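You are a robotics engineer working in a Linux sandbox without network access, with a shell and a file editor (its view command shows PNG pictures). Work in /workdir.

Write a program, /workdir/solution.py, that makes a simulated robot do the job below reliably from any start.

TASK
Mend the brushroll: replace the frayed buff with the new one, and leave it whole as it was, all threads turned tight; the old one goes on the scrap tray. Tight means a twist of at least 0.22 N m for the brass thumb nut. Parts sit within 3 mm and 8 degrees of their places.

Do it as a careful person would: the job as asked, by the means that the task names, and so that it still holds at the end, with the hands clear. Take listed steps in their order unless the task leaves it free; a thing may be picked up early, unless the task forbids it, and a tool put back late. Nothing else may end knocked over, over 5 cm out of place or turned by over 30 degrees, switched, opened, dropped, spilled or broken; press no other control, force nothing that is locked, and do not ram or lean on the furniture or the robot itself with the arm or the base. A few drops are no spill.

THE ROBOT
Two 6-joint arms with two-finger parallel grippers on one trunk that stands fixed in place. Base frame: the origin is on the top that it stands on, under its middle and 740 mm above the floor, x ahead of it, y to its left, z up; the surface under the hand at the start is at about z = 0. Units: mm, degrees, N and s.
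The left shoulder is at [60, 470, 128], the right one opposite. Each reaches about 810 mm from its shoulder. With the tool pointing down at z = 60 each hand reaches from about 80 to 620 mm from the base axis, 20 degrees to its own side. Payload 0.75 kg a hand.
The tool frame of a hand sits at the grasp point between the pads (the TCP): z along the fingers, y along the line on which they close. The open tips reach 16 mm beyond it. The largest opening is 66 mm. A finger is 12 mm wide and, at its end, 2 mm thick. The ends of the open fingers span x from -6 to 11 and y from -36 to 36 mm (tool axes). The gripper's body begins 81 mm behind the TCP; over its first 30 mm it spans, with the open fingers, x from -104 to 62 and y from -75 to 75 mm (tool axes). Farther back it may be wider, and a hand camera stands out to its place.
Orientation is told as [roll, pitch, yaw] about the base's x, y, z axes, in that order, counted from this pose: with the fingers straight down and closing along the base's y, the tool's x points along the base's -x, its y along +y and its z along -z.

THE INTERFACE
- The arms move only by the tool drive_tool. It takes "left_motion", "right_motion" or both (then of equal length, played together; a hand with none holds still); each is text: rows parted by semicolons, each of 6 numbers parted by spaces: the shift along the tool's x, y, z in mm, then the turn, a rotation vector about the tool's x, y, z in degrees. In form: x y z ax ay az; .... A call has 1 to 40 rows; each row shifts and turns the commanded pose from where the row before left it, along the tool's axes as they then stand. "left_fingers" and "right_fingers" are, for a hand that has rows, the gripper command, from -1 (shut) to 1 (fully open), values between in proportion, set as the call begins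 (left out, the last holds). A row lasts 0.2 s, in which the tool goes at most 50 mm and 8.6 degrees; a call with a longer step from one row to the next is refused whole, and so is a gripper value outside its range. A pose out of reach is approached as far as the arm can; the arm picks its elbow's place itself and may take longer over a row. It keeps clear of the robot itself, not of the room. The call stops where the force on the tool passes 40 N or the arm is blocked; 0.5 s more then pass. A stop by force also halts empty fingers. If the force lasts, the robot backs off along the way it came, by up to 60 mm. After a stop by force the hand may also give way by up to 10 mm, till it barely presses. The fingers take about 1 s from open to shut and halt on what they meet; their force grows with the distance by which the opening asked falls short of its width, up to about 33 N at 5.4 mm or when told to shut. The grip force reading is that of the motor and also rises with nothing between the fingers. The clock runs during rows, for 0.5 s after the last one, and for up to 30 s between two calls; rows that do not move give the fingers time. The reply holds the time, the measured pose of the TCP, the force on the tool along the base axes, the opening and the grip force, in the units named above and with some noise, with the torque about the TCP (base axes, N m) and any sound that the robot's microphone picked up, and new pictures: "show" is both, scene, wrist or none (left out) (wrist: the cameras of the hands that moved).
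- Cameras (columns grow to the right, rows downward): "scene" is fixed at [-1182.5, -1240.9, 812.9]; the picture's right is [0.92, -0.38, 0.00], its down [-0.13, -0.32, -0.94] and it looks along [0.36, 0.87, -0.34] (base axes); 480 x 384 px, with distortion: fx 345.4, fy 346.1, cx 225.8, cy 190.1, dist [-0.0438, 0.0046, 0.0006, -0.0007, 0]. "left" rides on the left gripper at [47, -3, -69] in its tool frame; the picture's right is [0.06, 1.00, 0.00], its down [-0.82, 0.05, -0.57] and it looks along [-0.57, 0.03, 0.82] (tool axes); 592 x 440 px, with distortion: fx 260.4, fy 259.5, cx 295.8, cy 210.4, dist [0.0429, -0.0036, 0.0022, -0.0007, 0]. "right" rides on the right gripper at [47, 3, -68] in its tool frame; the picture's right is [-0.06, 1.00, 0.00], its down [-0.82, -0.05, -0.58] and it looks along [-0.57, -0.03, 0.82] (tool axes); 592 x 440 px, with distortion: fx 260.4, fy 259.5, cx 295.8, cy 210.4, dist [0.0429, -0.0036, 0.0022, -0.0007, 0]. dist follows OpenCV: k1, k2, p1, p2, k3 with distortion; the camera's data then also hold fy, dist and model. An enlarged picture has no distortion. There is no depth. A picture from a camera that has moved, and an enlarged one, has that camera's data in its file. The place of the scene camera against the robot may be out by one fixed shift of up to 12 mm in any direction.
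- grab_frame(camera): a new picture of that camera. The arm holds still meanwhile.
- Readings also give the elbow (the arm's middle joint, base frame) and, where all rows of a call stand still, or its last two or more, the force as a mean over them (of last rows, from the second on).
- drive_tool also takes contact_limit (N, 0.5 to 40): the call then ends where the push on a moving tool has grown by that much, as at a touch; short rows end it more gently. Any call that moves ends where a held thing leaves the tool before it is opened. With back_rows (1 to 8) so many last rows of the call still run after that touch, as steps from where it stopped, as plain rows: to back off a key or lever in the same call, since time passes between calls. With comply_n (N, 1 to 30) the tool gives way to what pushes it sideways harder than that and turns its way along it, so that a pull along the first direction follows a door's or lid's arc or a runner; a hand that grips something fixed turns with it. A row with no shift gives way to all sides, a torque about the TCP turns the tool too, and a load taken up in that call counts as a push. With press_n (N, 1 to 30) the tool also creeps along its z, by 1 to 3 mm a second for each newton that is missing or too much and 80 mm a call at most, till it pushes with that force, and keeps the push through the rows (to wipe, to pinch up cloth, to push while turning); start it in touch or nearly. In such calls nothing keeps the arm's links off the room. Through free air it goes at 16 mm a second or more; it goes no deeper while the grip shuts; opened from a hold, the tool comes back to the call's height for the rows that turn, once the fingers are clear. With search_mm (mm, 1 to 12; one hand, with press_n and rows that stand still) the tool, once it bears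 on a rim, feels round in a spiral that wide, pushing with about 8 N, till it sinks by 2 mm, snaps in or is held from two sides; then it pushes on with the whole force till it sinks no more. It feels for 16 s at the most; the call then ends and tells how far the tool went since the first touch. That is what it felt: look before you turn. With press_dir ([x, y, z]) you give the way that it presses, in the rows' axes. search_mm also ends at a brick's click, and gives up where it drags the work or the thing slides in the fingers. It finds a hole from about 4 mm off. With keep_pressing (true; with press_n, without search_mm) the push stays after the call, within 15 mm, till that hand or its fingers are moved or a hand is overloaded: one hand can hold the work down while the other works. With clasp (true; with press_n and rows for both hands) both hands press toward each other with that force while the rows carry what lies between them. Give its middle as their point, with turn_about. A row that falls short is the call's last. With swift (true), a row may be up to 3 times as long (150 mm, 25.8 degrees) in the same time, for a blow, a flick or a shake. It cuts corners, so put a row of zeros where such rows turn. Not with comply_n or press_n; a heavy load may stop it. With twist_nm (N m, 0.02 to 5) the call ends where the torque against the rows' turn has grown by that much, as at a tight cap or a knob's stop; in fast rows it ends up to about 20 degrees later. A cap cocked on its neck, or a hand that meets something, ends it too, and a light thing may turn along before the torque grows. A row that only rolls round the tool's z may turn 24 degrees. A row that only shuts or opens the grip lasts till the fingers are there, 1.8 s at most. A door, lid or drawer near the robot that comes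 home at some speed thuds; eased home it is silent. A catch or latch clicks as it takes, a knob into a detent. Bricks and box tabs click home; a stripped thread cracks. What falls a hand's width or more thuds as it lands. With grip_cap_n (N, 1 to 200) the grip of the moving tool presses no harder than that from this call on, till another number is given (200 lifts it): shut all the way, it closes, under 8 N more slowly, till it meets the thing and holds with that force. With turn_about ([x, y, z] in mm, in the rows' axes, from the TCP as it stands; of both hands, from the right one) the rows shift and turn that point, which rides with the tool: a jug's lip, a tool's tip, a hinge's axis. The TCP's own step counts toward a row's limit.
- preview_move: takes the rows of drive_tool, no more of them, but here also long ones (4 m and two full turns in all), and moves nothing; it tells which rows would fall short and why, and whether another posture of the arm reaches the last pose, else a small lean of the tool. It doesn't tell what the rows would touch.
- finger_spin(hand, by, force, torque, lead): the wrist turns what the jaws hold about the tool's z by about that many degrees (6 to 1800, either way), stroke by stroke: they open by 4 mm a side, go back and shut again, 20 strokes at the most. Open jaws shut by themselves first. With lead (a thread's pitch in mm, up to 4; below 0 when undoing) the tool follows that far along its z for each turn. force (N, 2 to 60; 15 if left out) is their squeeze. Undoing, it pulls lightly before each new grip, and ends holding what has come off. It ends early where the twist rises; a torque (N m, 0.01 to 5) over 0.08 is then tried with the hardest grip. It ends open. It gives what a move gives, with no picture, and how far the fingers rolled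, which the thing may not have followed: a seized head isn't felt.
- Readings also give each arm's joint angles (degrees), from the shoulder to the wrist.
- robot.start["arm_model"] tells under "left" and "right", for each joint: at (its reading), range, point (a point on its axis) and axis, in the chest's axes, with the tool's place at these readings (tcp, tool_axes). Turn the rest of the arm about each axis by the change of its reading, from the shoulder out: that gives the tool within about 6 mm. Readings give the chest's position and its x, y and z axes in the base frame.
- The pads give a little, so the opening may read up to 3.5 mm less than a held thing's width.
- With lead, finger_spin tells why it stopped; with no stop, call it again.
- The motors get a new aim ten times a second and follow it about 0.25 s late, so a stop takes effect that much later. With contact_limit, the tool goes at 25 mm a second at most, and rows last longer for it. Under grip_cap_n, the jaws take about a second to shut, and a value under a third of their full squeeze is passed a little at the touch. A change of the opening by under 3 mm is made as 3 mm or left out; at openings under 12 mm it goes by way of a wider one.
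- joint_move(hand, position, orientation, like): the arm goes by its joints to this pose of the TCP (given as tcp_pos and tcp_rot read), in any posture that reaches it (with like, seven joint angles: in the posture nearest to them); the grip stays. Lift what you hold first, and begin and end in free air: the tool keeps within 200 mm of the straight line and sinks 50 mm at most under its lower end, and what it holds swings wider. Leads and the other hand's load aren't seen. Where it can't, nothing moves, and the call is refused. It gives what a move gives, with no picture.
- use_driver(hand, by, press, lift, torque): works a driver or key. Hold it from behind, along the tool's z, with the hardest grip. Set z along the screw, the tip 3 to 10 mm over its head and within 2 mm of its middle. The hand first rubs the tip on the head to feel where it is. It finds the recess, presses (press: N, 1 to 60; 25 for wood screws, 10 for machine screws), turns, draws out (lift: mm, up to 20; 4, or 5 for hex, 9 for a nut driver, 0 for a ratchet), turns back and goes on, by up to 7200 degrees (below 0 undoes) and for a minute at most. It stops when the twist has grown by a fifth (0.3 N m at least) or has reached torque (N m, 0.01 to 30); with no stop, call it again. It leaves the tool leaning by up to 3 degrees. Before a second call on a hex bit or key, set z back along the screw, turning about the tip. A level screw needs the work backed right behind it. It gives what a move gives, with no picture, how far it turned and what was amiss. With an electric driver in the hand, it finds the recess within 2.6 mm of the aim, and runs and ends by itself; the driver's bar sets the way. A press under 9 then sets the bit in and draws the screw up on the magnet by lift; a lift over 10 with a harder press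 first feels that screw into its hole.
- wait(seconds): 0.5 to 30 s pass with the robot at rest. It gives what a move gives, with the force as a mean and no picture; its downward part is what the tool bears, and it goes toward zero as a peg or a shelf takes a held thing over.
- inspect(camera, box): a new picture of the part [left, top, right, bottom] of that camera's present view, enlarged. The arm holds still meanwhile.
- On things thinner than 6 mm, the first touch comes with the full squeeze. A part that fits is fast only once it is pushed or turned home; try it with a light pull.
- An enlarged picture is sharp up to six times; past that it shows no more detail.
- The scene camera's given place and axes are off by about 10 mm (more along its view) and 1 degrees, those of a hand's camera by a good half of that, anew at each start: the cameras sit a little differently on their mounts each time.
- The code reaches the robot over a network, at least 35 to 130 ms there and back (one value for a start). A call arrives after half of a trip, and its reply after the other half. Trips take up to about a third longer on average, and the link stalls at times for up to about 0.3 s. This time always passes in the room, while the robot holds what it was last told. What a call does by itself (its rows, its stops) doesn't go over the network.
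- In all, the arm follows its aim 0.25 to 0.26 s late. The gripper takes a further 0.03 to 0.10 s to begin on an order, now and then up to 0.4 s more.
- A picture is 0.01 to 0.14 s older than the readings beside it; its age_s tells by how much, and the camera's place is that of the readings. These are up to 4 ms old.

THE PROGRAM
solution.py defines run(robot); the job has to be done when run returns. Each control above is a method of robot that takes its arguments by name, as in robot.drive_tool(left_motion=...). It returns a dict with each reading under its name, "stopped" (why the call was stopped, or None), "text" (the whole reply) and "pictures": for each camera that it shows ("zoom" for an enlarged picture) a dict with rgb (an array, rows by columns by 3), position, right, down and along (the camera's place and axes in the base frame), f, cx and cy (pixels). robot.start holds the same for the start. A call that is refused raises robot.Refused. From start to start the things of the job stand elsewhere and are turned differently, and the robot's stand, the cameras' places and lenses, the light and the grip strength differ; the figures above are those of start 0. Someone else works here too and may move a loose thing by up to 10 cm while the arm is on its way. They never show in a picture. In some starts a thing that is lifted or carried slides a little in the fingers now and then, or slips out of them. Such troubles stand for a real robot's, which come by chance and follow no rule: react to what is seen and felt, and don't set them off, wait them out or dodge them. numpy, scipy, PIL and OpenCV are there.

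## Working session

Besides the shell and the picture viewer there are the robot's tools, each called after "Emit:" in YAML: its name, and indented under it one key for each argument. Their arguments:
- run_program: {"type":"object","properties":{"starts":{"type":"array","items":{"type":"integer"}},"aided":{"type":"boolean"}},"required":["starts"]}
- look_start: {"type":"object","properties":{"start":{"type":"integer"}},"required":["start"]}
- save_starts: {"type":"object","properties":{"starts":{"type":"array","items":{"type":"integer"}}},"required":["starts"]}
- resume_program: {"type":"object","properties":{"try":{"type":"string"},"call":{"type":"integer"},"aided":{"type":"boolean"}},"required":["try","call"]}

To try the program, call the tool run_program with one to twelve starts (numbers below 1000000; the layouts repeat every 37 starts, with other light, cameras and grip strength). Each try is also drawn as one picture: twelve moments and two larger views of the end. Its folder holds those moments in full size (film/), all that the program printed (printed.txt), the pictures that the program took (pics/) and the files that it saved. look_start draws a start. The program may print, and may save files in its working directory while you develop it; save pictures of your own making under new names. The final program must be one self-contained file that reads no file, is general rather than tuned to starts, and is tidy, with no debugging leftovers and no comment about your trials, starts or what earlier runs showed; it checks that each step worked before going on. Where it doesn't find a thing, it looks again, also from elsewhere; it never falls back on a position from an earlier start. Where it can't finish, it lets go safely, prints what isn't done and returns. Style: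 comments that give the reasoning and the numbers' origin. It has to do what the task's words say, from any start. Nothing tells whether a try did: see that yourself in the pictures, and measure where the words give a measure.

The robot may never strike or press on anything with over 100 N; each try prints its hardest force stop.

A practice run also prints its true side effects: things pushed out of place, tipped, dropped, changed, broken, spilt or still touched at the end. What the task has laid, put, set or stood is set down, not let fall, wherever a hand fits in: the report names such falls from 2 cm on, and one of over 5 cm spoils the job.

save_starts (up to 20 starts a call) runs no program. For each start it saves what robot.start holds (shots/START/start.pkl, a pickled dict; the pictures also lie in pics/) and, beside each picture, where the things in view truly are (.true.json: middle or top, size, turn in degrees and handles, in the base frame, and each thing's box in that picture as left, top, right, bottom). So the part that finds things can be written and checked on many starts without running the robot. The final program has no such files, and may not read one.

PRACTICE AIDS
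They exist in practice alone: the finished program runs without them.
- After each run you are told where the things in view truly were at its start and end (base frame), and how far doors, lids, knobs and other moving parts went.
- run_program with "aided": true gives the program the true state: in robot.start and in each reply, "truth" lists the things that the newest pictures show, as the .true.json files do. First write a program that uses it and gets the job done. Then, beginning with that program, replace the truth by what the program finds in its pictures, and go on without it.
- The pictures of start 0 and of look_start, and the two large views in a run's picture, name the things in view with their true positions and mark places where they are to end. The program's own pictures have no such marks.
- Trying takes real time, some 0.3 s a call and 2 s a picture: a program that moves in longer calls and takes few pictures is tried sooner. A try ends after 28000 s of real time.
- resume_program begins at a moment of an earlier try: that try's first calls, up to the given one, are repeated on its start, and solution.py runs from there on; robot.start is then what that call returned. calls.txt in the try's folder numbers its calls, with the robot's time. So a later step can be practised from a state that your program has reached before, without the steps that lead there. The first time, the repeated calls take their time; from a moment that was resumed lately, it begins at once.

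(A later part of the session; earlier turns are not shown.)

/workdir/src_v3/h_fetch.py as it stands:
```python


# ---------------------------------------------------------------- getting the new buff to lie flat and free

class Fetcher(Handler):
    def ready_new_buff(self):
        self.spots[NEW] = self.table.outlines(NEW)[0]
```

```bash
cd /workdir && cat src/e_table.py src/f_look.py
```

```text
# ---------------------------------------------------------------- what lies where on the table

CELL = 2.0
FOOT_RADIUS, FOOT_HEIGHT = 72.0, 20.0    # the stand's red foot
TRAY_SIZE, TRAY_FLOOR = 100.0, 2.0


def share_in(mask, kernel):
    return cv2.filter2D(mask.astype(np.float32), -1, (kernel / kernel.sum()).astype(np.float32), borderType=cv2.BORDER_CONSTANT)


def band(inner, outer, yaw=None):
    """Kernel of the cells between two circles or, with a yaw, two squares (half sizes in mm)."""
    steps = np.arange(-45, 46) * CELL
    z = np.add.outer(steps, 1j * steps)
    if yaw is not None:
        z = z * np.exp(-1j * np.radians(yaw))
    size = abs(z) if yaw is None else np.maximum(abs(z.real), abs(z.imag))
    return (size >= inner) & (size <= outer)


class Table:
    """The median of many views, laid on the level of the parts' tops.

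    Colours are taken relative to the wood's in each view, which cancels the light and the camera's cast."""

    def __init__(self, views, level=18.0):
        x, y = np.meshgrid(np.arange(-100, 540, CELL), np.arange(-700, 900, CELL), indexing="ij")
        self.points = np.stack([x, y, np.full_like(x, level)], -1)
        layers = np.full((len(views), *x.shape, 3), np.inf, np.float32)
        for layer, view in zip(layers, views):
            top, seen = view.sample(self.points, cv2.GaussianBlur(view.rgb, (0, 0), 0.8))
            seen &= view.past_fingers(self.points) & (np.linalg.norm(self.points - view.p, axis=-1) < 1.9 * view.p[2])
            wood = bare_wood(top, seen)
            if wood.sum() > 500:
                layer[seen] = np.log((top[seen] + 6.0) / (np.median(top[wood], 0) + 6.0))
        count = np.isfinite(layers[..., 0]).sum(0)
        middle = np.take_along_axis(np.sort(layers, 0), (np.maximum(count - 1, 0) // 2)[None, ..., None], 0)[0]
        # The trunk and the two arms' feet stand on the table too.
        self.seen = (count > 0) & (np.hypot(x, y) > 75) & (np.hypot(x - 50, abs(y) - 470) > 125)
        self.colour = colour = np.where(self.seen[..., None], middle, 0)
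        self.light = colour.mean(-1)
        redder, yellower = colour[..., 0] - colour[..., 1], colour[..., 1] - colour[..., 2]
        red, grey = (redder - yellower > 0.45) & (redder > 0.1), (redder < -0.1) & (yellower < -0.12)
        # The leaflets stand in a row at the far side: a white band wider than anything else, and all behind it.
        wide = cv2.morphologyEx(share_in(grey, np.ones((3, 91))), cv2.MORPH_DILATE, np.ones((7, 99))) > 0.85
        self.paper = np.maximum.accumulate(wide & (x > 360), 0) | (x > 520)
        self.red, self.grey = red & ~self.paper, grey & ~self.paper
        self.white = self.grey & (self.light > 0.2)
        self.wood = self.seen & (abs(redder) < 0.14) & (abs(yellower) < 0.18) & (abs(self.light + 0.2) < 0.65)

    def distance_to(self, p):
        return np.linalg.norm((self.points - p)[..., :2], axis=-1)

    def far_edge(self, y):
        """The x at which the leaflets begin."""
        return np.interp(y, self.points[0, :, 1], self.points[self.paper.argmax(0), 0, 0])

    def peaks(self, score, least, most=1):
        """The places of the best scores, at least 50 mm apart."""
        found = []
        while len(found) < most and score.max() > least:
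            found.append(self.points.reshape(-1, 3)[score.argmax()])
            score = np.where(self.distance_to(found[-1]) < 50, -np.inf, score)
        return found

    def best(self, score, least):
        return next((at(p, 0) for p in self.peaks(score, least)), None)

    def stand(self):
        """The middle of the red foot, or None."""
        return self.best(share_in(self.red, band(36, FOOT_RADIUS)) - share_in(self.red, band(FOOT_RADIUS + 2, FOOT_RADIUS + 14)), 0.45)

    def tray(self):
        """The middle of a grey square that has no wood in it but wood round it, or None."""
        metal = np.where(self.seen & ~self.paper, 0.7 * self.grey + 0.3 * (~self.wood & ~self.red), 0.4)
        half = TRAY_SIZE / 2
        return self.best(np.max([share_in(metal, band(half - 16, half, yaw)) - share_in(metal, band(half + 3, half + 13, yaw))
                                 for yaw in range(0, 90, 10)], 0), 0.55)

    def outlines(self, part):
        """Places that show the part's rims, clearest first. Of the two buffs only the new one is white."""
        score = correlate(edge_field(6 * self.colour, self.seen & ~self.paper, 0.4), circle_kernel(part.rims, CELL))
        if part.seams:
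            score *= (share_in(self.white, band(8, 24)) > 0.5) == (part is NEW)
        self.score = score  #D
        return self.peaks(score, 0.3, 8)

    def blobs(self, part, before):
        """Small patches that may be the part, whichever way it lies: white ones for the new buff, else such as are new."""
        if part is NEW:
            strength = self.white * (2 * (self.colour[..., 2] - self.colour[..., 0])) ** 2    # pale boards are less blue
        else:
            strength = (before.wood | before.red) & self.seen & ~(self.wood | self.red | self.paper)
        score = share_in(strength, band(0, 15)) - share_in(strength, band(36, 46))
        return self.peaks(score * (share_in(self.paper, band(0, 14)) < 0.01), 0.25, 10)

    def buff_at_foot(self, axis):
        """The middle of the disc that best covers what grey or white sticks out from the stand's foot, or None."""
        distance = self.distance_to(axis)
        votes = (1.0 * self.grey - self.wood) * (distance > FOOT_RADIUS + 2)
        return self.best((share_in(votes, band(0, 27)) - 2 * share_in(votes > 0, band(32, 40))) * (distance < 110), 0.04)


# ---------------------------------------------------------------- looking

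# Where the left hand looks from at first (x, y, z, yaw, lean), the right one mirrored: the views
# cover the table, and differ enough in height and turn for the calibration to tell the errors apart.
SURVEY = [(300, 250, 270, 0, 0), (270, 130, 250, 0, 0), (150, 150, 260, 0, 0), (150, 250, 200, -40, -10),
          (230, 200, 190, -85, 5), (220, 130, 195, -30, 15), (200, 180, 220, 40, -12), (210, 60, 260, -110, 0)]
# The same for the table's two ends, where a part may have rolled.
FAR_ENDS = [(260, 380, 260, 0, 0), (260, 520, 260, 10, 0), (230, 680, 260, 50, 0), (120, 760, 260, 80, 0),
            (330, 760, 260, 45, 5), (330, 640, 260, 20, 5), (260, 560, 260, -60, 0)]
ORNAMENTS = 290.0                    # beyond this y the table holds ornaments, up to 112 mm high
# Points on the gripper in its own frame: its body's front, the corner of its camera, and its open fingertips.
BODY = np.array([(x, y, -81) for x in np.linspace(-104, 62, 7) for y in np.linspace(-75, 75, 7)] + [(64, 0, -57)])
FINGERTIPS = np.array([(0, -35, 16), (0, 35, 16)])


class Lookout:
    """Keeps track of where things are, with the hands' cameras."""

    def __init__(self, robot):
        self.arms = [Arm(robot, "left"), Arm(robot, "right")]
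        self.working = self.table = self.first_table = self.axis = self.tray = None
        self.spots = {}                  # the middle of the top of each part that is off the spindle

    def park(self, arm):
        home = np.array([230, arm.side * 380, 280.0])
        if np.linalg.norm(arm.pose(arm.aim)[0] - home) > 5:
            arm.travel(home, down(0))

    def engage(self, arm):
        """One hand works at a time; the other keeps out of its way."""
        self.park(self.arms[arm.side > 0])
        self.working = arm
        return arm

    def on_spindle(self, p):
        return flat(p - self.axis) < 20

    def headroom(self, arm, p):
        """How much higher (mm) the arm reaches over a place than the work there needs."""
        return arm.ceiling(p) - (175 if self.on_spindle(p) else 70)

    def arm_for(self, place, then=None):
        """The arm that best reaches both places or, if none does, the first. In a near tie the working arm goes on."""
        def margin(arm):
            here, there = self.headroom(arm, place), self.headroom(arm, place if then is None else then)
            both = min(here, there)
            return (both + 15 * (arm is self.working) if both > 0 else 0), here
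        return max(self.arms, key=margin)

    def survey(self, stations):
        views = []
        for arm in self.arms:
            self.engage(arm)
            for x, y, z, yaw, lean in stations:
                arm.travel(np.array([x, arm.side * y, z]), down(arm.side * yaw, lean))
                views.append(arm.look())
        return views

    def get_bearings(self):
        """Calibrate the arms, map the table, and find the stand and the tray; from more places if need be."""
        views = []
        for shift in (0, 40, -40):
            views += self.survey(np.add(SURVEY, [0, abs(shift), 0, shift, 0]))
            miss, shared = calibrate(self.arms, views, (30, 45, 8, 3))
            log('calib', miss, shared, *[a.errors for a in self.arms]); resave(views)  #D
            self.table = Table(views)
            stand, tray = self.table.stand(), self.table.tray()
            log('stand', stand, 'tray', tray)  #D
            if miss < 0.6 and shared > 60 and stand is not None and tray is not None:
                self.axis, self.tray, self.first_table = stand, tray, self.first_table or self.table
                return views
        raise Trouble("the stand and the scrap tray were not both found")

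    def crowding(self, p, R):
        """How far (mm) the gripper in this pose would come inside a safe distance from other things."""
        def nearness(points, centre, radius, height):
            gaps = np.maximum(np.linalg.norm((points - centre)[:, :2], axis=1) - radius, points[:, 2] - height)
            return max(20 - gaps.min(), 0)

        body, tips = p + BODY @ R.T, p + FINGERTIPS @ R.T
        low = [(self.axis, FOOT_RADIUS, FOOT_HEIGHT), (self.tray, 68, 24)] + [(spot, 27, 19) for spot in self.spots.values()]
        tall = [(self.axis, 27, NUT.top), (np.zeros(3), 40, np.inf)]       # the brushroll and the robot's trunk
        return (max((body[:, 0] - self.table.far_edge(body[:, 1])).max() - 8, 0)
                + max(np.minimum(body[:, 1] - ORNAMENTS, 125 - body[:, 2]).max(), 0) / 2
                + sum(nearness(body, *thing) for thing in low + tall)
                + 3 * max(nearness(tips, *thing) for thing in low if flat(p - thing[0]) > 25))

    def best_yaw(self, arm, p, yaws=None, lean=0.0):
        """Of these yaws the least twisted one that leaves the gripper room."""
        yaws = arm.facing(p) + np.arange(-150, 151, 10) if yaws is None else yaws
        return min(yaws, key=lambda yaw: self.awkwardness(arm, p, down(yaw, lean)))

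    def awkwardness(self, arm, p, R):
        """The wrist's twist in degrees, with heavy penalties for crowding and for a wrist that is out of range."""
        wrist, twist = p - HAND * R[:, 2] - arm.shoulder, abs(arm.twist(p, R))
        strain = max(np.linalg.norm(wrist) - STRETCH + 25, 170 - flat(wrist), 0) + max(twist - 165, 0)
        return twist + 8 * self.crowding(p, R) + 200 * strain

    def hover(self, arm, point, ahead=8.0):
        """Bring the camera over a point, with the TCP this far past it and the fingers above everything."""
        p, yaws = at(point, max(point[2] + 45, 165)), arm.facing(point) + np.arange(-150, 151, 10)
        yaw = self.best_yaw(arm, p, [yaw for yaw in yaws if arm.ceiling(p + ahead * heading(yaw)) >= p[2]] or [arm.facing(p)])
        arm.travel(arm.in_reach(p + ahead * heading(yaw)), down(yaw))

    def look_round(self, arm, p):
        """Three views from above a place, a third of a turn apart, so that nothing stays hidden by the fingers."""
        eye = arm.in_reach(np.array([np.clip(p[0], 130, 360), p[1], 240.0]))
        views = []
        for turn in (-120, 0, 120):
            arm.travel(eye, down(arm.facing(eye) + turn))
            views.append(arm.look())
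        return views

    def sight(self, arm, part, centre):
        """Close looks from above at a part whose top should be about here: its face, or None."""
        threaded = self.on_spindle(centre)
        # On the spindle it may have stuck anywhere up to the tip. From above, the part under it then has
        # the same outline at another height; but yellow and grey parts take turns in the stack.
        heights = np.arange(part.top, TIP.top + part.height + 4, 9) if threaded else [centre[2]]
        least = 0.82 if part is NUT and not threaded else 0.7     # upside down, the nut still shows two thirds of its outlines
        for ahead in (8, -20):           # from a second angle in case of glare
            self.hover(arm, centre, ahead)
            view = arm.zoom(centre, 25 + part.width / 2)
            for z in heights:
                face = find_face(view, part, at(centre, z), reach=25)
                lf('sight', view, part, face)  #D
                if face.share > least and (not threaded or is_yellow(view, face) == (part in (NUT, RING))):
                    return face
        return None

    def sight_aslant(self, arm, part, centre):
        """Slanting looks from all round at a part that may lie any way up: its face, or None."""
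        views = []
        for turn in range(-150, 151, 60):
            eye = at(centre, 218) - 110 * heading(arm.facing(centre) + turn)      # the camera is then above the leaflets
            eye = arm.in_reach(np.array([np.clip(eye[0], 130, 400), eye[1], eye[2]]))
            if flat(centre - eye) > 30:
                with suppress(Mishap):
                    arm.travel(eye, down(bearing(centre - eye)))
                    views.append(arm.zoom(at(centre, 25), 35 + part.width / 2))
        if len(views) < 2:
            return None
        face = find_tumbled(views, part, centre)
        lf('aslant', views[0], part, face)  #D
        return face if face.share > 0.52 else None

    def places(self, part):
        """Where a part may be, likeliest first. A wider look is only taken when the places before it have failed."""
        last = self.spots.get(part, at(self.axis, part.top))
        yield last
        tried, views = [spot for other, spot in self.spots.items() if other is not part], []
        for look in (lambda: self.look_round(self.engage(self.arm_for(last)), last), self.get_bearings, lambda: self.survey(FAR_ENDS)):
            views += look()
            lying, tumbled = Table(views, part.height).outlines(part), Table(views, 0.65 * part.width).blobs(part, self.first_table)
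            log('outlines', *lying, 'blobs', *tumbled)  #D
            for found, most in ((lying, 2), (tumbled, 6)):
                fresh = [at(p, part.height) for p in found
                         if min(flat(p - other) for other in tried + [self.axis]) > 28 and (part is OLD or flat(p - self.tray) > 65)]
                tried += fresh[:most]
                yield from fresh[:most]
            yield at(self.axis, part.top)
        yield at(self.tray, TRAY_FLOOR + part.height)

    def search(self, part, then=None):
        """Look for a part, with the arm that can take it on to a further place: that arm and the part's face, or None."""
        for place in self.places(part):
            with suppress(Mishap):
                arm = self.engage(self.arm_for(place, then))
                face = self.sight(arm, part, place) or (None if self.on_spindle(place) else self.sight_aslant(arm, part, place))
                if face:
                    self.spots[part] = face.centre
                    if self.on_spindle(face.centre):
                        del self.spots[part]
                    return arm, face
        return None

    def locate(self, part, then=None):
        found = self.search(part, then) or self.search(part, then)
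        if not found:
            raise Trouble(f"the {part.name} is nowhere to be seen")
        return found

    def find_tip(self, arm):
        """Fix the spindle's axis from its tip. Returns the bearing of a side of its square shank."""
        tip = at(self.axis, TIP.top)
        self.hover(arm, tip, 42)         # the camera then looks straight down on it, past what the hand holds
        view = arm.zoom(tip, 22)
        face = find_face(view, TIP, tip, reach=18, depth=0.1, tilt=0.1)
        lf('tip', view, TIP, face)  #D
        if face.share < 0.7:
            raise Astray("the spindle is not where it was")
        self.axis = at(face.centre, 0)
        return bearing(face.side)

    def free_spot(self, arms, room=58):
        """Bare wood that these arms reach, with about this much room round it, near the stand and far from the table's edge."""
        table = self.table
        taken = ~cv2.morphologyEx(table.wood.astype(np.uint8), cv2.MORPH_CLOSE, disc(5)).astype(bool)
        for p, radius in [(self.axis, FOOT_RADIUS), (self.tray, 70)] + [(spot, 27) for spot in self.spots.values()]:
            taken |= table.distance_to(p) < radius
        free = cv2.distanceTransform((~taken).astype(np.uint8), cv2.DIST_L2, 5) * CELL
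        away, (x, y) = table.distance_to(self.axis), np.moveaxis(table.points, -1, 0)[:2]
        cost = away + 3 * np.maximum(165 - away, 0) + 8 * np.maximum(room - free, 0) + 2 * np.maximum(abs(x - 235) - 85, 0)
        cost += 3 * np.maximum(170 - np.hypot(x, y), 0)
        for arm in arms:
            cost += np.where(arm.ceiling(table.points) > 85, np.maximum(200 - arm.ceiling(table.points), 0), np.inf)
        cost[(free < 40) | (away < 115) | (y > ORNAMENTS - 50)] = np.inf
        spots = table.peaks(-cost, -np.inf)
        if not spots:
            raise Trouble("there is no free place on the table")
        return at(spots[0], 0)
```

```bash
cd /workdir && cat src/g_handle.py src/h_fetch.py
```

```text
# ---------------------------------------------------------------- handling the parts

BUFF_GRIP = 51.0                     # opening that holds a buff (53 mm) without squashing its hole out of square
STROKE = 300.0                       # degrees of the wrist's range that are used to turn the nut
TIGHT = 0.22                         # N m, from the task


class Handler(Lookout):
    """Grips, carries and places the round parts, always from above and across their rims."""

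    held = None                          # the held part's top face, in the tool's frame

    def shut_on(self, arm, part, force):
        arm.shut(force, BUFF_GRIP if part.seams else 0)
        if abs(arm.width - part.width) > 4:
            self.let_go(arm)
            raise Mishap(f"the {part.name} is not between the fingers")

    def grip(self, arm, part, face):
        bite = min(part.height - 3, 13)  # the tips stay 3 mm or more above whatever the part lies on
        p = face.centre + (16 - bite) * UP
        R = down(self.best_yaw(arm, p))
        arm.travel(p + (bite + 16) * UP, R)
        arm.settle(p + (bite + 4) * UP, R, 1.3)
        if not self.on_spindle(p):
            # Someone may have moved it while the hand was on its way.
            view = arm.zoom(face.centre, 8 + part.width / 2)
            again = find_face(view, part, face.centre, face.normal, reach=3)
            lf('again', view, part, again)  #D
            if again.share < 0.5:
                raise Mishap(f"the {part.name} has been moved")
        if arm.glide(p, R, 6) > 4:
            raise Mishap(f"the fingers met something beside the {part.name}")
        self.take_hold(arm, part, face)

    def take_hold(self, arm, part, face):
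        self.shut_on(arm, part, part.grip)
        st(arm, 'gripped ' + part.name)  #D
        p, R = arm.pose()
        self.held, arm.load = face.moved(-R.T @ p, R.T), part.width / 2

    def in_hand(self, arm, part):
        """Measure how the part sits in the fingers now; it may have slid."""
        p, R = arm.pose()
        if abs(arm.width - part.width) > 6:
            raise Mishap(f"the {part.name} is not in the hand")
        guess = self.held.moved(p, R)
        view = arm.zoom(guess.centre, 8 + part.width / 2)
        if part.seams:
            # A buff is squashed to the jaws' width; stretching space across the jaws makes it round again.
            squash = R @ np.diag([1, 1 - max(55.3 - arm.width, 0) / 95, 1]) @ R.T
            view.p, view.R = p + np.linalg.solve(squash, view.p - p), squash @ view.R
        face = find_face(view, part, guess.centre, guess.normal, 10, 6, 8)
        self.held = face.moved(-R.T @ p, R.T)
        self.held.score = face.score; self.held.yellow = face.yellow; lf('hand', view, part, self.held)  #D
        if face.share < 0.5 or tilt_of(-self.held.normal) > 20 or self.held.centre[2] > 13:
            raise Mishap(f"the {part.name} sits badly in the hand")

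    def placing(self, part, bottom, yaw):
        """The tool's pose that has the held part level, with its underside's middle at a point."""
        R = down(yaw) @ swing(self.held.normal, -UP)
        return bottom + part.height * UP - R @ self.held.centre, R

    def lift(self, arm, part):
        """Draw the held part off the spindle or the table, gently enough to leave the stand where it is."""
        p, R = arm.pose()
        threaded = self.on_spindle(p)
        by = (TIP.top + 6 if threaded else 20) + part.height - (p + R @ self.held.centre)[2]
        if by > 3 and arm.glide(p + by * UP, R, 5 if threaded else 10, 6 if part is NUT else 12) > 5:
            self.let_go(arm)
            raise Mishap(f"the {part.name} does not come off")

    def let_go(self, arm):
        arm.open(60)                     # no wider, so that the fingers stay off the tray's walls
        p, R = arm.pose()
        if p[2] + 25 < arm.ceiling(p):
            arm.glide(p + 25 * UP, R, 13, 12)
        arm.open()

    def set_down(self, arm, part, spot):
        yaw = self.best_yaw(arm, spot + 20 * UP)
        arm.travel(*self.placing(part, spot + 35 * UP, yaw))
        self.in_hand(arm, part)
        short = arm.glide(*self.placing(part, spot - 2 * UP, yaw), 10, 5)
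        st(arm, 'set down %s short %.1f' % (part.name, short))  #D
        if short > 9:
            self.table.wood[self.table.distance_to(spot) < 30] = False
            raise Astray(f"something is in the way under the {part.name}")
        self.spots[part] = spot + part.height * UP
        self.let_go(arm)

    def unload(self, arm, part):
        """Empty the hand without seeing how the part sits in it, if it is there at all."""
        arm.load = 0.0
        arm.shut(10)
        if arm.width > 20:               # wider than the spindle
            spot = self.free_spot([arm])
            R = down(self.best_yaw(arm, spot + 20 * UP))
            arm.travel(at(spot, 65), R)
            arm.glide(at(spot, 18), R, 5, 6)
            self.spots[part] = at(spot, part.height)
        st(arm, 'unloaded')  #D
        self.let_go(arm)

    def put_on(self, arm, part):
        """Slide the held part down the spindle, its square hole turned to fit the shank."""
        square = self.find_tip(arm)
        self.in_hand(arm, part)
        tip = at(self.axis, TIP.top)
        yaw = self.best_yaw(arm, tip, square - bearing(self.placing(part, tip, 0)[1] @ self.held.side) + np.arange(0, 360, 90))
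        arm.go(*self.placing(part, tip + 18 * UP, yaw))
        arm.settle(*self.placing(part, tip + 4 * UP, yaw), 0.9)
        for _ in range(3):
            short = arm.glide(*self.placing(part, at(tip, part.seat), yaw))
            st(arm, 'put on %s short %.1f' % (part.name, short))  #D
            if short < 4:
                self.spots.pop(part, None)
                return self.let_go(arm)
            for turn in (6, -12, 6):     # it has caught on the shank's corners: wriggle it
                arm.roll(turn, 3)
        raise Mishap(f"the {part.name} does not go down the spindle")

    def wind_up(self, arm, to):
        """Roll the wrist to this angle of its range."""
        arm.roll(to - arm.side * arm.aim[5], 23)

    def unscrew(self, arm, face):
        """Turn the nut up its stud till it only rests there, 7 mm above its seat; the pitch is 1 mm."""
        self.grip(arm, NUT, face)
        arm.shut(HARDEST)
        self.wind_up(arm, STROKE / 2)
        for _ in range(int(np.clip(np.ceil((NUT.top + 9 - face.centre[2]) * 360 / STROKE), 2, 8))):
            arm.open(46)
            self.wind_up(arm, -STROKE / 2)
            self.shut_on(arm, NUT, NUT.grip)
            arm.roll(STROKE)
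            st(arm, 'stroke')  #D
        self.let_go(arm)

    def screw_on(self, arm):
        """Set the nut on its stud and run it down till it bears on the flange."""
        self.find_tip(arm)
        self.in_hand(arm, NUT)
        tip = at(self.axis, TIP.top)
        yaw = self.best_yaw(arm, tip)
        arm.go(*self.placing(NUT, tip + 18 * UP, yaw))
        arm.settle(*self.placing(NUT, tip + 2 * UP, yaw), 0.5)
        short = arm.glide(*self.placing(NUT, at(tip, NUT.seat + 5), yaw), 3, 5)
        st(arm, 'nut on, short %.1f' % short)  #D
        if short > 6:
            raise Mishap("the thumb nut does not go on the stud")
        self.spots.pop(NUT, None)
        self.wind_up(arm, -STROKE / 2)
        arm.relax()
        arm.open(46)
        arm.glide(at(self.axis, NUT.top + 5), arm.pose()[1])
        drag = []
        for _ in range(12):
            self.wind_up(arm, STROKE / 2)
            self.shut_on(arm, NUT, 20)
            if arm.roll(-STROKE, 10, twist_nm=0.15):
                break
            st(arm, 'run down')  #D
            drag.append(arm.torque[2])
            arm.open(46)
        self.tighten(arm, np.median(drag) if drag else 0.1)

    def tighten(self, arm, drag):
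        """Short turns with the hardest grip, till the twist beyond the wrist's own drag has three times been ample."""
        twists = []
        while len(twists) < 14 and sum(twist > 1.5 * TIGHT for twist in twists) < 3:
            if arm.side * arm.aim[5] < -STROKE / 2:
                arm.open(46)
                self.wind_up(arm, 0)
            self.shut_on(arm, NUT, HARDEST)
            arm.roll(-6, 6)
            twists.append(arm.torque[2] - drag)
            st(arm, 'burst')  #D
            arm.open(40)
        log('twists', np.array(twists), drag)  #D
        self.let_go(arm)
        if max(twists) < 1.15 * TIGHT:
            raise Mishap("the thumb nut does not get tight")


# ---------------------------------------------------------------- getting a part to lie flat and free

LEANS = (-40, -20, 0, 20, 40)        # leaning farther, the gripper's body would touch the table
CLEAR_OF_FOOT = 96.0                 # distance from the spindle at which a buff lies beside the foot, less the map's error
RIDING = 5.0                         # the stand leans by 8 degrees or more on top of a buff, by 2 with one wedged in


class Fetcher(Handler):
    """Rights parts that have tumbled, and frees a buff that is caught under the stand."""

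    def lay_flat(self, part, then=None):
        """Like locate, but a part that is askew or on the stand's foot is first laid flat on the table."""
        for _ in range(5):
            arm, face = self.locate(part, then)
            if self.on_spindle(face.centre) or (tilt_of(face.normal) < 12 and flat(face.centre - self.axis) > CLEAR_OF_FOOT - 4):
                return arm, face
            self.turn_up(arm, part, face)
        raise Mishap(f"the {part.name} will not lie flat")

    def righting_grips(self, arm, part, face):
        """Ways to take a tilted part across its level diameter: cost, pose, lean at the release, and the tilt left then."""
        tilt, middle = tilt_of(face.normal), face.centre - face.normal * part.height / 2
        for yaw in bearing(face.normal) + np.arange(0, 360, 180 if 12 < tilt < 168 else 15):
            slant = np.degrees(np.arctan2(-face.normal @ heading(yaw), face.normal[2]))      # in the sense of the hand's lean
            for lean in LEANS if middle[1] < ORNAMENTS else [0]:
                R = down(yaw, lean)
                p = middle - 10 * R[:, 2]                     # the tips go 6 mm past its middle, but stay off the table
                p[2] = max(p[2], middle[2] - part.rise(tilt) + 20)
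                for release in range(LEANS[0], LEANS[-1] + 1, 5):
                    left = wrap(slant + release - lean)
                    yield self.awkwardness(arm, p, R) + 2 * abs(lean) + 4 * abs(left) + 30 * max(abs(left) - 55, 0), p, R, release, left

    def turn_up(self, arm, part, face):
        """Carry a part to a free place and turn it toward upright by leaning the hand; from upside down that takes two goes."""
        _, p, R, release, left = min(self.righting_grips(arm, part, face), key=lambda grip: grip[0])
        log('turn up', _, p, to_rpy(R), release, left)  #D
        arm.travel(p - 50 * R[:, 2], R)
        arm.settle(p - 30 * R[:, 2], R, 1.5)
        if arm.glide(p, R, 6) > 5:
            self.let_go(arm)
            raise Mishap(f"the fingers met something beside the {part.name}")
        self.take_hold(arm, part, face)
        arm.glide(p + 40 * UP, R, 10, 12)
        del self.spots[part]
        spot = self.free_spot([arm], 85)
        self.spots[part] = at(spot, part.height)
        yaw = self.best_yaw(arm, at(spot, 25), lean=release)
        R, middle = down(yaw, release), self.held.centre - self.held.normal * part.height / 2

        def tcp(tilt):
            """Where the TCP is when the part, at this tilt, rests with its edge on the spot."""
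            inward = np.sign(left) * heading(tilt) @ [part.width / 2, -part.height / 2, 0]
            p = at(spot, part.rise(tilt)) + inward * heading(yaw) - R @ middle
            return at(p, max(p[2], 20))

        arm.travel(tcp(abs(left)) + 30 * UP, R)
        arm.glide(tcp(abs(left)), R, 6, 5)
        if abs(left) < 70:               # it pivots between the pads, down on its face
            arm.glide(tcp(0), R, 4, 6)
        st(arm, 'turned')  #D
        p, R = arm.pose()
        self.spots[part] = at(p + R @ middle, part.height)
        self.let_go(arm)

    def caught_buff(self):
        """Find the stand afresh. Returns the middle of a buff that shows at its foot, or None."""
        table = Table(self.look_round(self.engage(self.arm_for(self.axis)), self.axis))
        if table.stand() is None:
            table = Table(self.get_bearings())
        self.axis = table.stand()
        middle = table.buff_at_foot(self.axis)
        log('at foot', self.axis, middle, middle is not None and flat(middle - self.axis), time.strftime('%T'))  #D
        return middle

    def find_top(self):
        """The nut's face on a stand that may lean, and the direction of its spindle."""
        guess = at(self.axis, NUT.top + 10)
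        self.hover(self.working, guess + 25 * UP, -10)
        view = self.working.zoom(guess, 70)
        # Riding on the buff, the stand leans by up to 20 degrees, which puts the nut 45 mm off its place.
        nut = max((find_face(view, NUT, guess + 130 * at(normal, 0), normal, 20, 12, 6)
                   for normal in [UP] + [rot(14 * heading(turn)) @ UP for turn in range(0, 360, 45)]), key=lambda face: face.share)
        lf('stand', view, NUT, nut)  #D
        if nut.share < 0.55:
            raise Mishap("the top of the stand is not seen")
        return nut, unit(nut.centre - at(self.axis, nut.centre[2] - NUT.top + FOOT_HEIGHT))

    def bear_down(self, nut, axis, seconds, way):
        """Hold the stand by its nut and press on it, which slowly squeezes out a buff from under its foot."""
        arm, p = self.working, nut.centre - 7 * axis + 11 * UP
        way = bearing(axis) if tilt_of(axis) > RIDING else way
        R = down(self.best_yaw(arm, p, [way, way + 180]))     # the jaws close across the way that it leans
        arm.travel(p + 28 * UP, R)
        arm.glide(p, R, 7)
        self.shut_on(arm, NUT, NUT.grip)
        with suppress(Mishap):
            if (nut.centre - NUT.top * axis)[2] - FOOT_RADIUS * flat(axis) > 9:
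                # It balances on the buff; only with its rim on the table does the foot act as a wedge.
                p += 40 * heading(way) - 4 * UP
                arm.go(p, R, 2)
            arm.glide(p - 25 * UP, R, 5, 10)
            st(arm, 'pressing')  #D
            level = arm.pose()[0][2]
            for _ in range(int(np.ceil(seconds / 10))):
                arm.read(arm.robot.wait(seconds=10))
                st(arm, 'waited')  #D
                if abs(arm.pose()[0][2] - level) > 5:         # the foot has ridden up on the buff, or come off it
                    break
        arm.relax()
        self.let_go(arm)

    def draw_out(self, middle):
        """Pinch the part of a buff that sticks out, leaning away from the brushroll, and pull it from under the foot."""
        out = unit(middle - self.axis)
        arm = self.engage(self.arm_for(middle + 100 * out))
        tips = at(self.axis + max(flat(middle - self.axis), FOOT_RADIUS + 4) * out, 7)
        R = min(down(bearing(-out), 30), down(bearing(out), -30), key=lambda R: self.awkwardness(arm, tips - 16 * R[:, 2], R))
        p = tips - R @ [2.5, 0, 16]
        arm.travel(p + 15 * out + 40 * UP, R)
        arm.settle(p + 8 * out + 20 * UP, R, 1.5)
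        if arm.glide(p, R, 6) < 5:
            arm.shut(20)
            st(arm, 'pinched')  #D
            with suppress(Mishap):       # raised at its outer end, the buff lets the foot slide off it
                arm.go(p + 16 * UP + 45 * out, R, 0.7)
                arm.read(arm.robot.wait(seconds=8))
            st(arm, 'pulled')  #D
            arm.relax()
            arm.glide(at(arm.pose()[0], p[2]), R, 4, 5)
            self.spots[NEW] = at(middle + arm.pose()[0] - p, NEW.height)
        arm.open()
        arm.go(arm.pose()[0] + 10 * out + 40 * UP, R, 10)

    def free_new_buff(self):
        """Find the new buff. If it shows under the stand, which is too heavy to lift, or shows nowhere, work it out from there."""
        last = np.inf
        for round_ in range(30):
            middle = self.caught_buff()
            distance = 0 if middle is None else flat(middle - self.axis)
            if distance > CLEAR_OF_FOOT:
                self.spots[NEW] = at(middle, NEW.height)
            if (distance > CLEAR_OF_FOOT or (middle is None and last > 60)) and self.search(NEW):
                return self.get_bearings()
            last = distance
            with suppress(Mishap):
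                nut, axis = self.find_top()
                if tilt_of(axis) < RIDING:                    # a pinch would make the wedged buff throw the stand off
                    self.bear_down(nut, axis, 100, 135 * round_ if middle is None else bearing(self.axis - middle))
                elif distance < FOOT_RADIUS:                  # it creeps out by about a millimetre in 8 s
                    self.bear_down(nut, axis, min(8 * (FOOT_RADIUS + 4 - distance), 150), 0)
                else:
                    self.draw_out(middle)
        raise Trouble("the new buff is neither on the table nor to be got from under the stand")

    def ready_new_buff(self):
        """Before anything is taken apart, make sure that the new buff can be had."""
        for place in self.table.outlines(NEW)[:2]:
            with suppress(Mishap):
                if flat(place - self.axis) > CLEAR_OF_FOOT and self.sight(self.engage(self.arm_for(place)), NEW, place):
                    self.spots[NEW] = place
                    return
        self.spots[NEW] = at(self.tray, NEW.height)
        self.free_new_buff()
```

```bash
cd /workdir && cat src/j_job.py dbg.py; cat sub.py; cat lg; cat mh; cat e23.py e21.py; nproc; free -g
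```

```text
# ---------------------------------------------------------------- the job

READY, ASIDE, TRAY, SPINDLE = "ready", "aside", "on the scrap tray", "on the spindle"
STEPS = [(NEW, READY), (NUT, ASIDE), (FLANGE, ASIDE), (RING, ASIDE), (OLD, TRAY),
         (NEW, SPINDLE), (RING, SPINDLE), (FLANGE, SPINDLE), (NUT, SPINDLE)]


class Job(Fetcher):
    """Moves part after part, and starts a move over from what it sees whenever something goes amiss."""

    def target(self, goal):
        return self.tray if goal == TRAY else self.axis

    def holder(self, part):
        """The arm that still has a good hold of the part, if any."""
        for arm in self.arms:
            if arm.load:
                try:
                    self.in_hand(arm, part)
                    return arm
                except Mishap:
                    self.unload(arm, part)
        return None

    def pick_up(self, part, goal):
        arm, face = self.lay_flat(part, self.target(goal))
        if part is NUT and self.on_spindle(face.centre):
            self.unscrew(arm, face)
            arm, face = self.locate(part)
        self.grip(arm, part, face)
        return arm

    def deliver(self, arm, part, goal):
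        """Take the held part to its goal, or toward it. Returns whether it is seen to be there."""
        if goal == ASIDE or self.headroom(arm, self.target(goal)) < 0:
            self.set_down(arm, part, self.free_spot([arm] if goal == ASIDE else self.arms))
            return goal == ASIDE
        if goal == TRAY:
            self.set_down(arm, part, at(self.tray, TRAY_FLOOR))
            face = self.locate(part)[1]
            tray = Table(self.look_round(self.engage(arm), self.tray)).tray()
            log('tray now', tray)  #D
            if tray is None or flat(face.centre - tray) > TRAY_SIZE / 2 - 20:
                raise Astray(f"the {part.name} has missed the tray")
            return True
        if part is NUT:
            self.screw_on(arm)
        else:
            self.put_on(arm, part)
        face = self.locate(part)[1]
        return self.on_spindle(face.centre) and face.centre[2] < part.top + 3 and tilt_of(face.normal) < 6

    def move(self, part, goal):
        for _ in range(12):
            try:
                if goal == READY:
                    self.empty_hands(part)
                    self.lay_flat(part)
                    return
                arm = self.holder(part) or self.pick_up(part, goal)
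                self.lift(arm, part)
                if self.deliver(arm, part, goal):
                    return
            except Mishap as mishap:
                log('MISHAP', mishap)  #D
                print(f"{mishap}.")  #D
                if isinstance(mishap, Astray):
                    self.empty_hands(part)
                    self.get_bearings()
        raise Trouble(f"the {part.name} could not be put {goal}")

    def empty_hands(self, part):
        for arm in self.arms:
            if arm.load:
                self.unload(arm, part)

    def withdraw(self, part):
        """Leave nothing in the fingers and the hands clear, as far as that still can be done."""
        with suppress(Trouble):
            self.empty_hands(part)
        for arm in self.arms:
            with suppress(Trouble):
                arm.open()
                self.park(arm)

    def work(self):
        steps = list(STEPS)
        try:
            self.get_bearings()
            self.ready_new_buff()
            while steps:
                self.move(*steps[0])
                steps.pop(0)
                if len(steps) == 4 and EXTRA: self.survey(SURVEY)  #D
        except Trouble as trouble:
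            log('TROUBLE', trouble)  #D
            print(f"Stopped: {trouble}. Not done: " + ", ".join(f"{part.name} {goal}" for part, goal in steps) + ".")
        else:
            log('DONE')  #D
            print("The brushroll has its new buff, the nut is tight, and the frayed buff is on the scrap tray.")
        self.withdraw(steps[0][0] if steps else None)


def run(robot):
    robot = Spy(robot)  #D
    Job(robot).work()

import pickle, time, builtins, os
np.set_printoptions(precision=2, suppress=True, linewidth=190)
LOG=open('log.txt','w'); COUNT=[0,0]; REPLAY=None; EXTRA=False
def log(*a): builtins.print(*a,file=LOG,flush=True)
def v1(v): return '['+' '.join('%.1f'%x for x in v)+']'
def st(a,tag=''):
    p,R=a.pose(); log(tag,'c%d t=%.0f'%(COUNT[1],a.reply['clock']),a.name[0],v1(p),v1(to_rpy(R)),'F',v1(a.force),'Tz',a.torque[2],'w',a.width,a.squeeze,'lag',v1(a.aim-a.q),a.reply['stopped'] or '',a.reply.get('sound') or '')
def seen_by(v):
    COUNT[0]+=1; name='v%03d'%COUNT[0]; v.tag=name
    pickle.dump(dict(rgb=v.rgb,f=v.f,centre=v.centre,dist=v.dist,p=v.p,R=v.R,tool=v.tool(),width=v.width,load=v.load),open(name+'.pkl','wb'))
    return v
def resave(views):
    for v in views: pickle.dump(dict(rgb=v.rgb,f=v.f,centre=v.centre,dist=v.dist,p=v.p,R=v.R,tool=v.tool(),width=v.width,load=v.load),open(v.tag+'.pkl','wb'))
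def lf(tag,v,part,f): log('  SEE',tag,v.tag,part.name,v1(f.centre),'n',f.normal,'share %.2f score %.2f y%d side %.1f'%(f.share,getattr(f,'score',0),getattr(f,'yellow',0),wrap(bearing(f.side),90)))
KEY=('brushroll stand','buff','frayed buff','tan bristle ring','clamping flange','brass thumb nut','scrap tray')
class Spy:
    "counts calls, logs sounds and (when aided) every change of the true state"
    def __init__(s,r):
        s.r=r; s.Refused=r.Refused; s.last={}; s.old=open('/workdir/runs/%s/replies.pkl'%REPLAY[0],'rb') if REPLAY else None
        s.start=pickle.load(s.old) if REPLAY else r.start; s.out=open('replies.pkl','wb'); s.note(s.start)
    def note(s,rep):
        pickle.dump(rep,s.out); s.out.flush()
        for t in rep.get('truth') or []:
            if t['name'] in KEY:
                k=(t['centre'],t['yaw'],t['tilt'])
                if s.last.get(t['name'])!=k: s.last[t['name']]=k; log('      TRUE',t['name'],*k)
        for l in rep.get('text','').splitlines():
            if any(w in l.lower() for w in ('sound','heard','short','left the','microphone')): log('      TEXT c%d'%COUNT[1],l[:300])
    def __getattr__(s,n):
        def f(**k):
            COUNT[1]+=1; rep=pickle.load(s.old) if REPLAY and COUNT[1]<=REPLAY[1] else getattr(s.r,n)(**k); s.note(rep); return rep
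        return f
def guarded(f):
    def g(robot):
        try: f(robot)
        except Exception as e:
            import traceback; log(traceback.format_exc()); builtins.print('CRASH',repr(e))
    return g
def fresh(robot,old):
    "a new Job in the middle of an earlier try"
    now=robot.start; robot=Spy(robot); robot.start=pickle.load(open('/workdir/runs/%s/replies.pkl'%old,'rb')); j=Job(robot)
    for a in j.arms: a.read(now); a.aim=a.q.copy()
    return robot,j
def sub(f,a,b,n=1):
    f='/workdir/'+f; s=open(f).read(); assert a in s,(f,a); open(f,'w').write(s.replace(a,b) if n==0 else s.replace(a,b,n))
#!/bin/bash
# lg rundir [regex-to-drop]
grep -v "${2:-TRUE\|glide\|stroke}" /workdir/runs/$1/log.txt | sed 's/ lag \[[^]]*\]//; s/\(settled [0-9]* \[[^]]*\]\).*/\1/; s/  */ /g' | cut -c1-150
#!/bin/bash
# mh rundir pattern before after
./lg $1 "${5:-glide\|stroke\|TEXT.*stopped}" | grep -m${6:-1} -B$3 -A$4 "$2" | sed 's/\.0\b//g; s/,//g'
STEPS[1:]=[]
def run(robot):
    robot,j=fresh(robot,'033_start8'); j.get_bearings(); j.ready_new_buff(); j.locate(NUT)
2
               total        used        free      shared  buff/cache   available
Mem:               3           0           2           0           1           3
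Swap:              0           0           0
```

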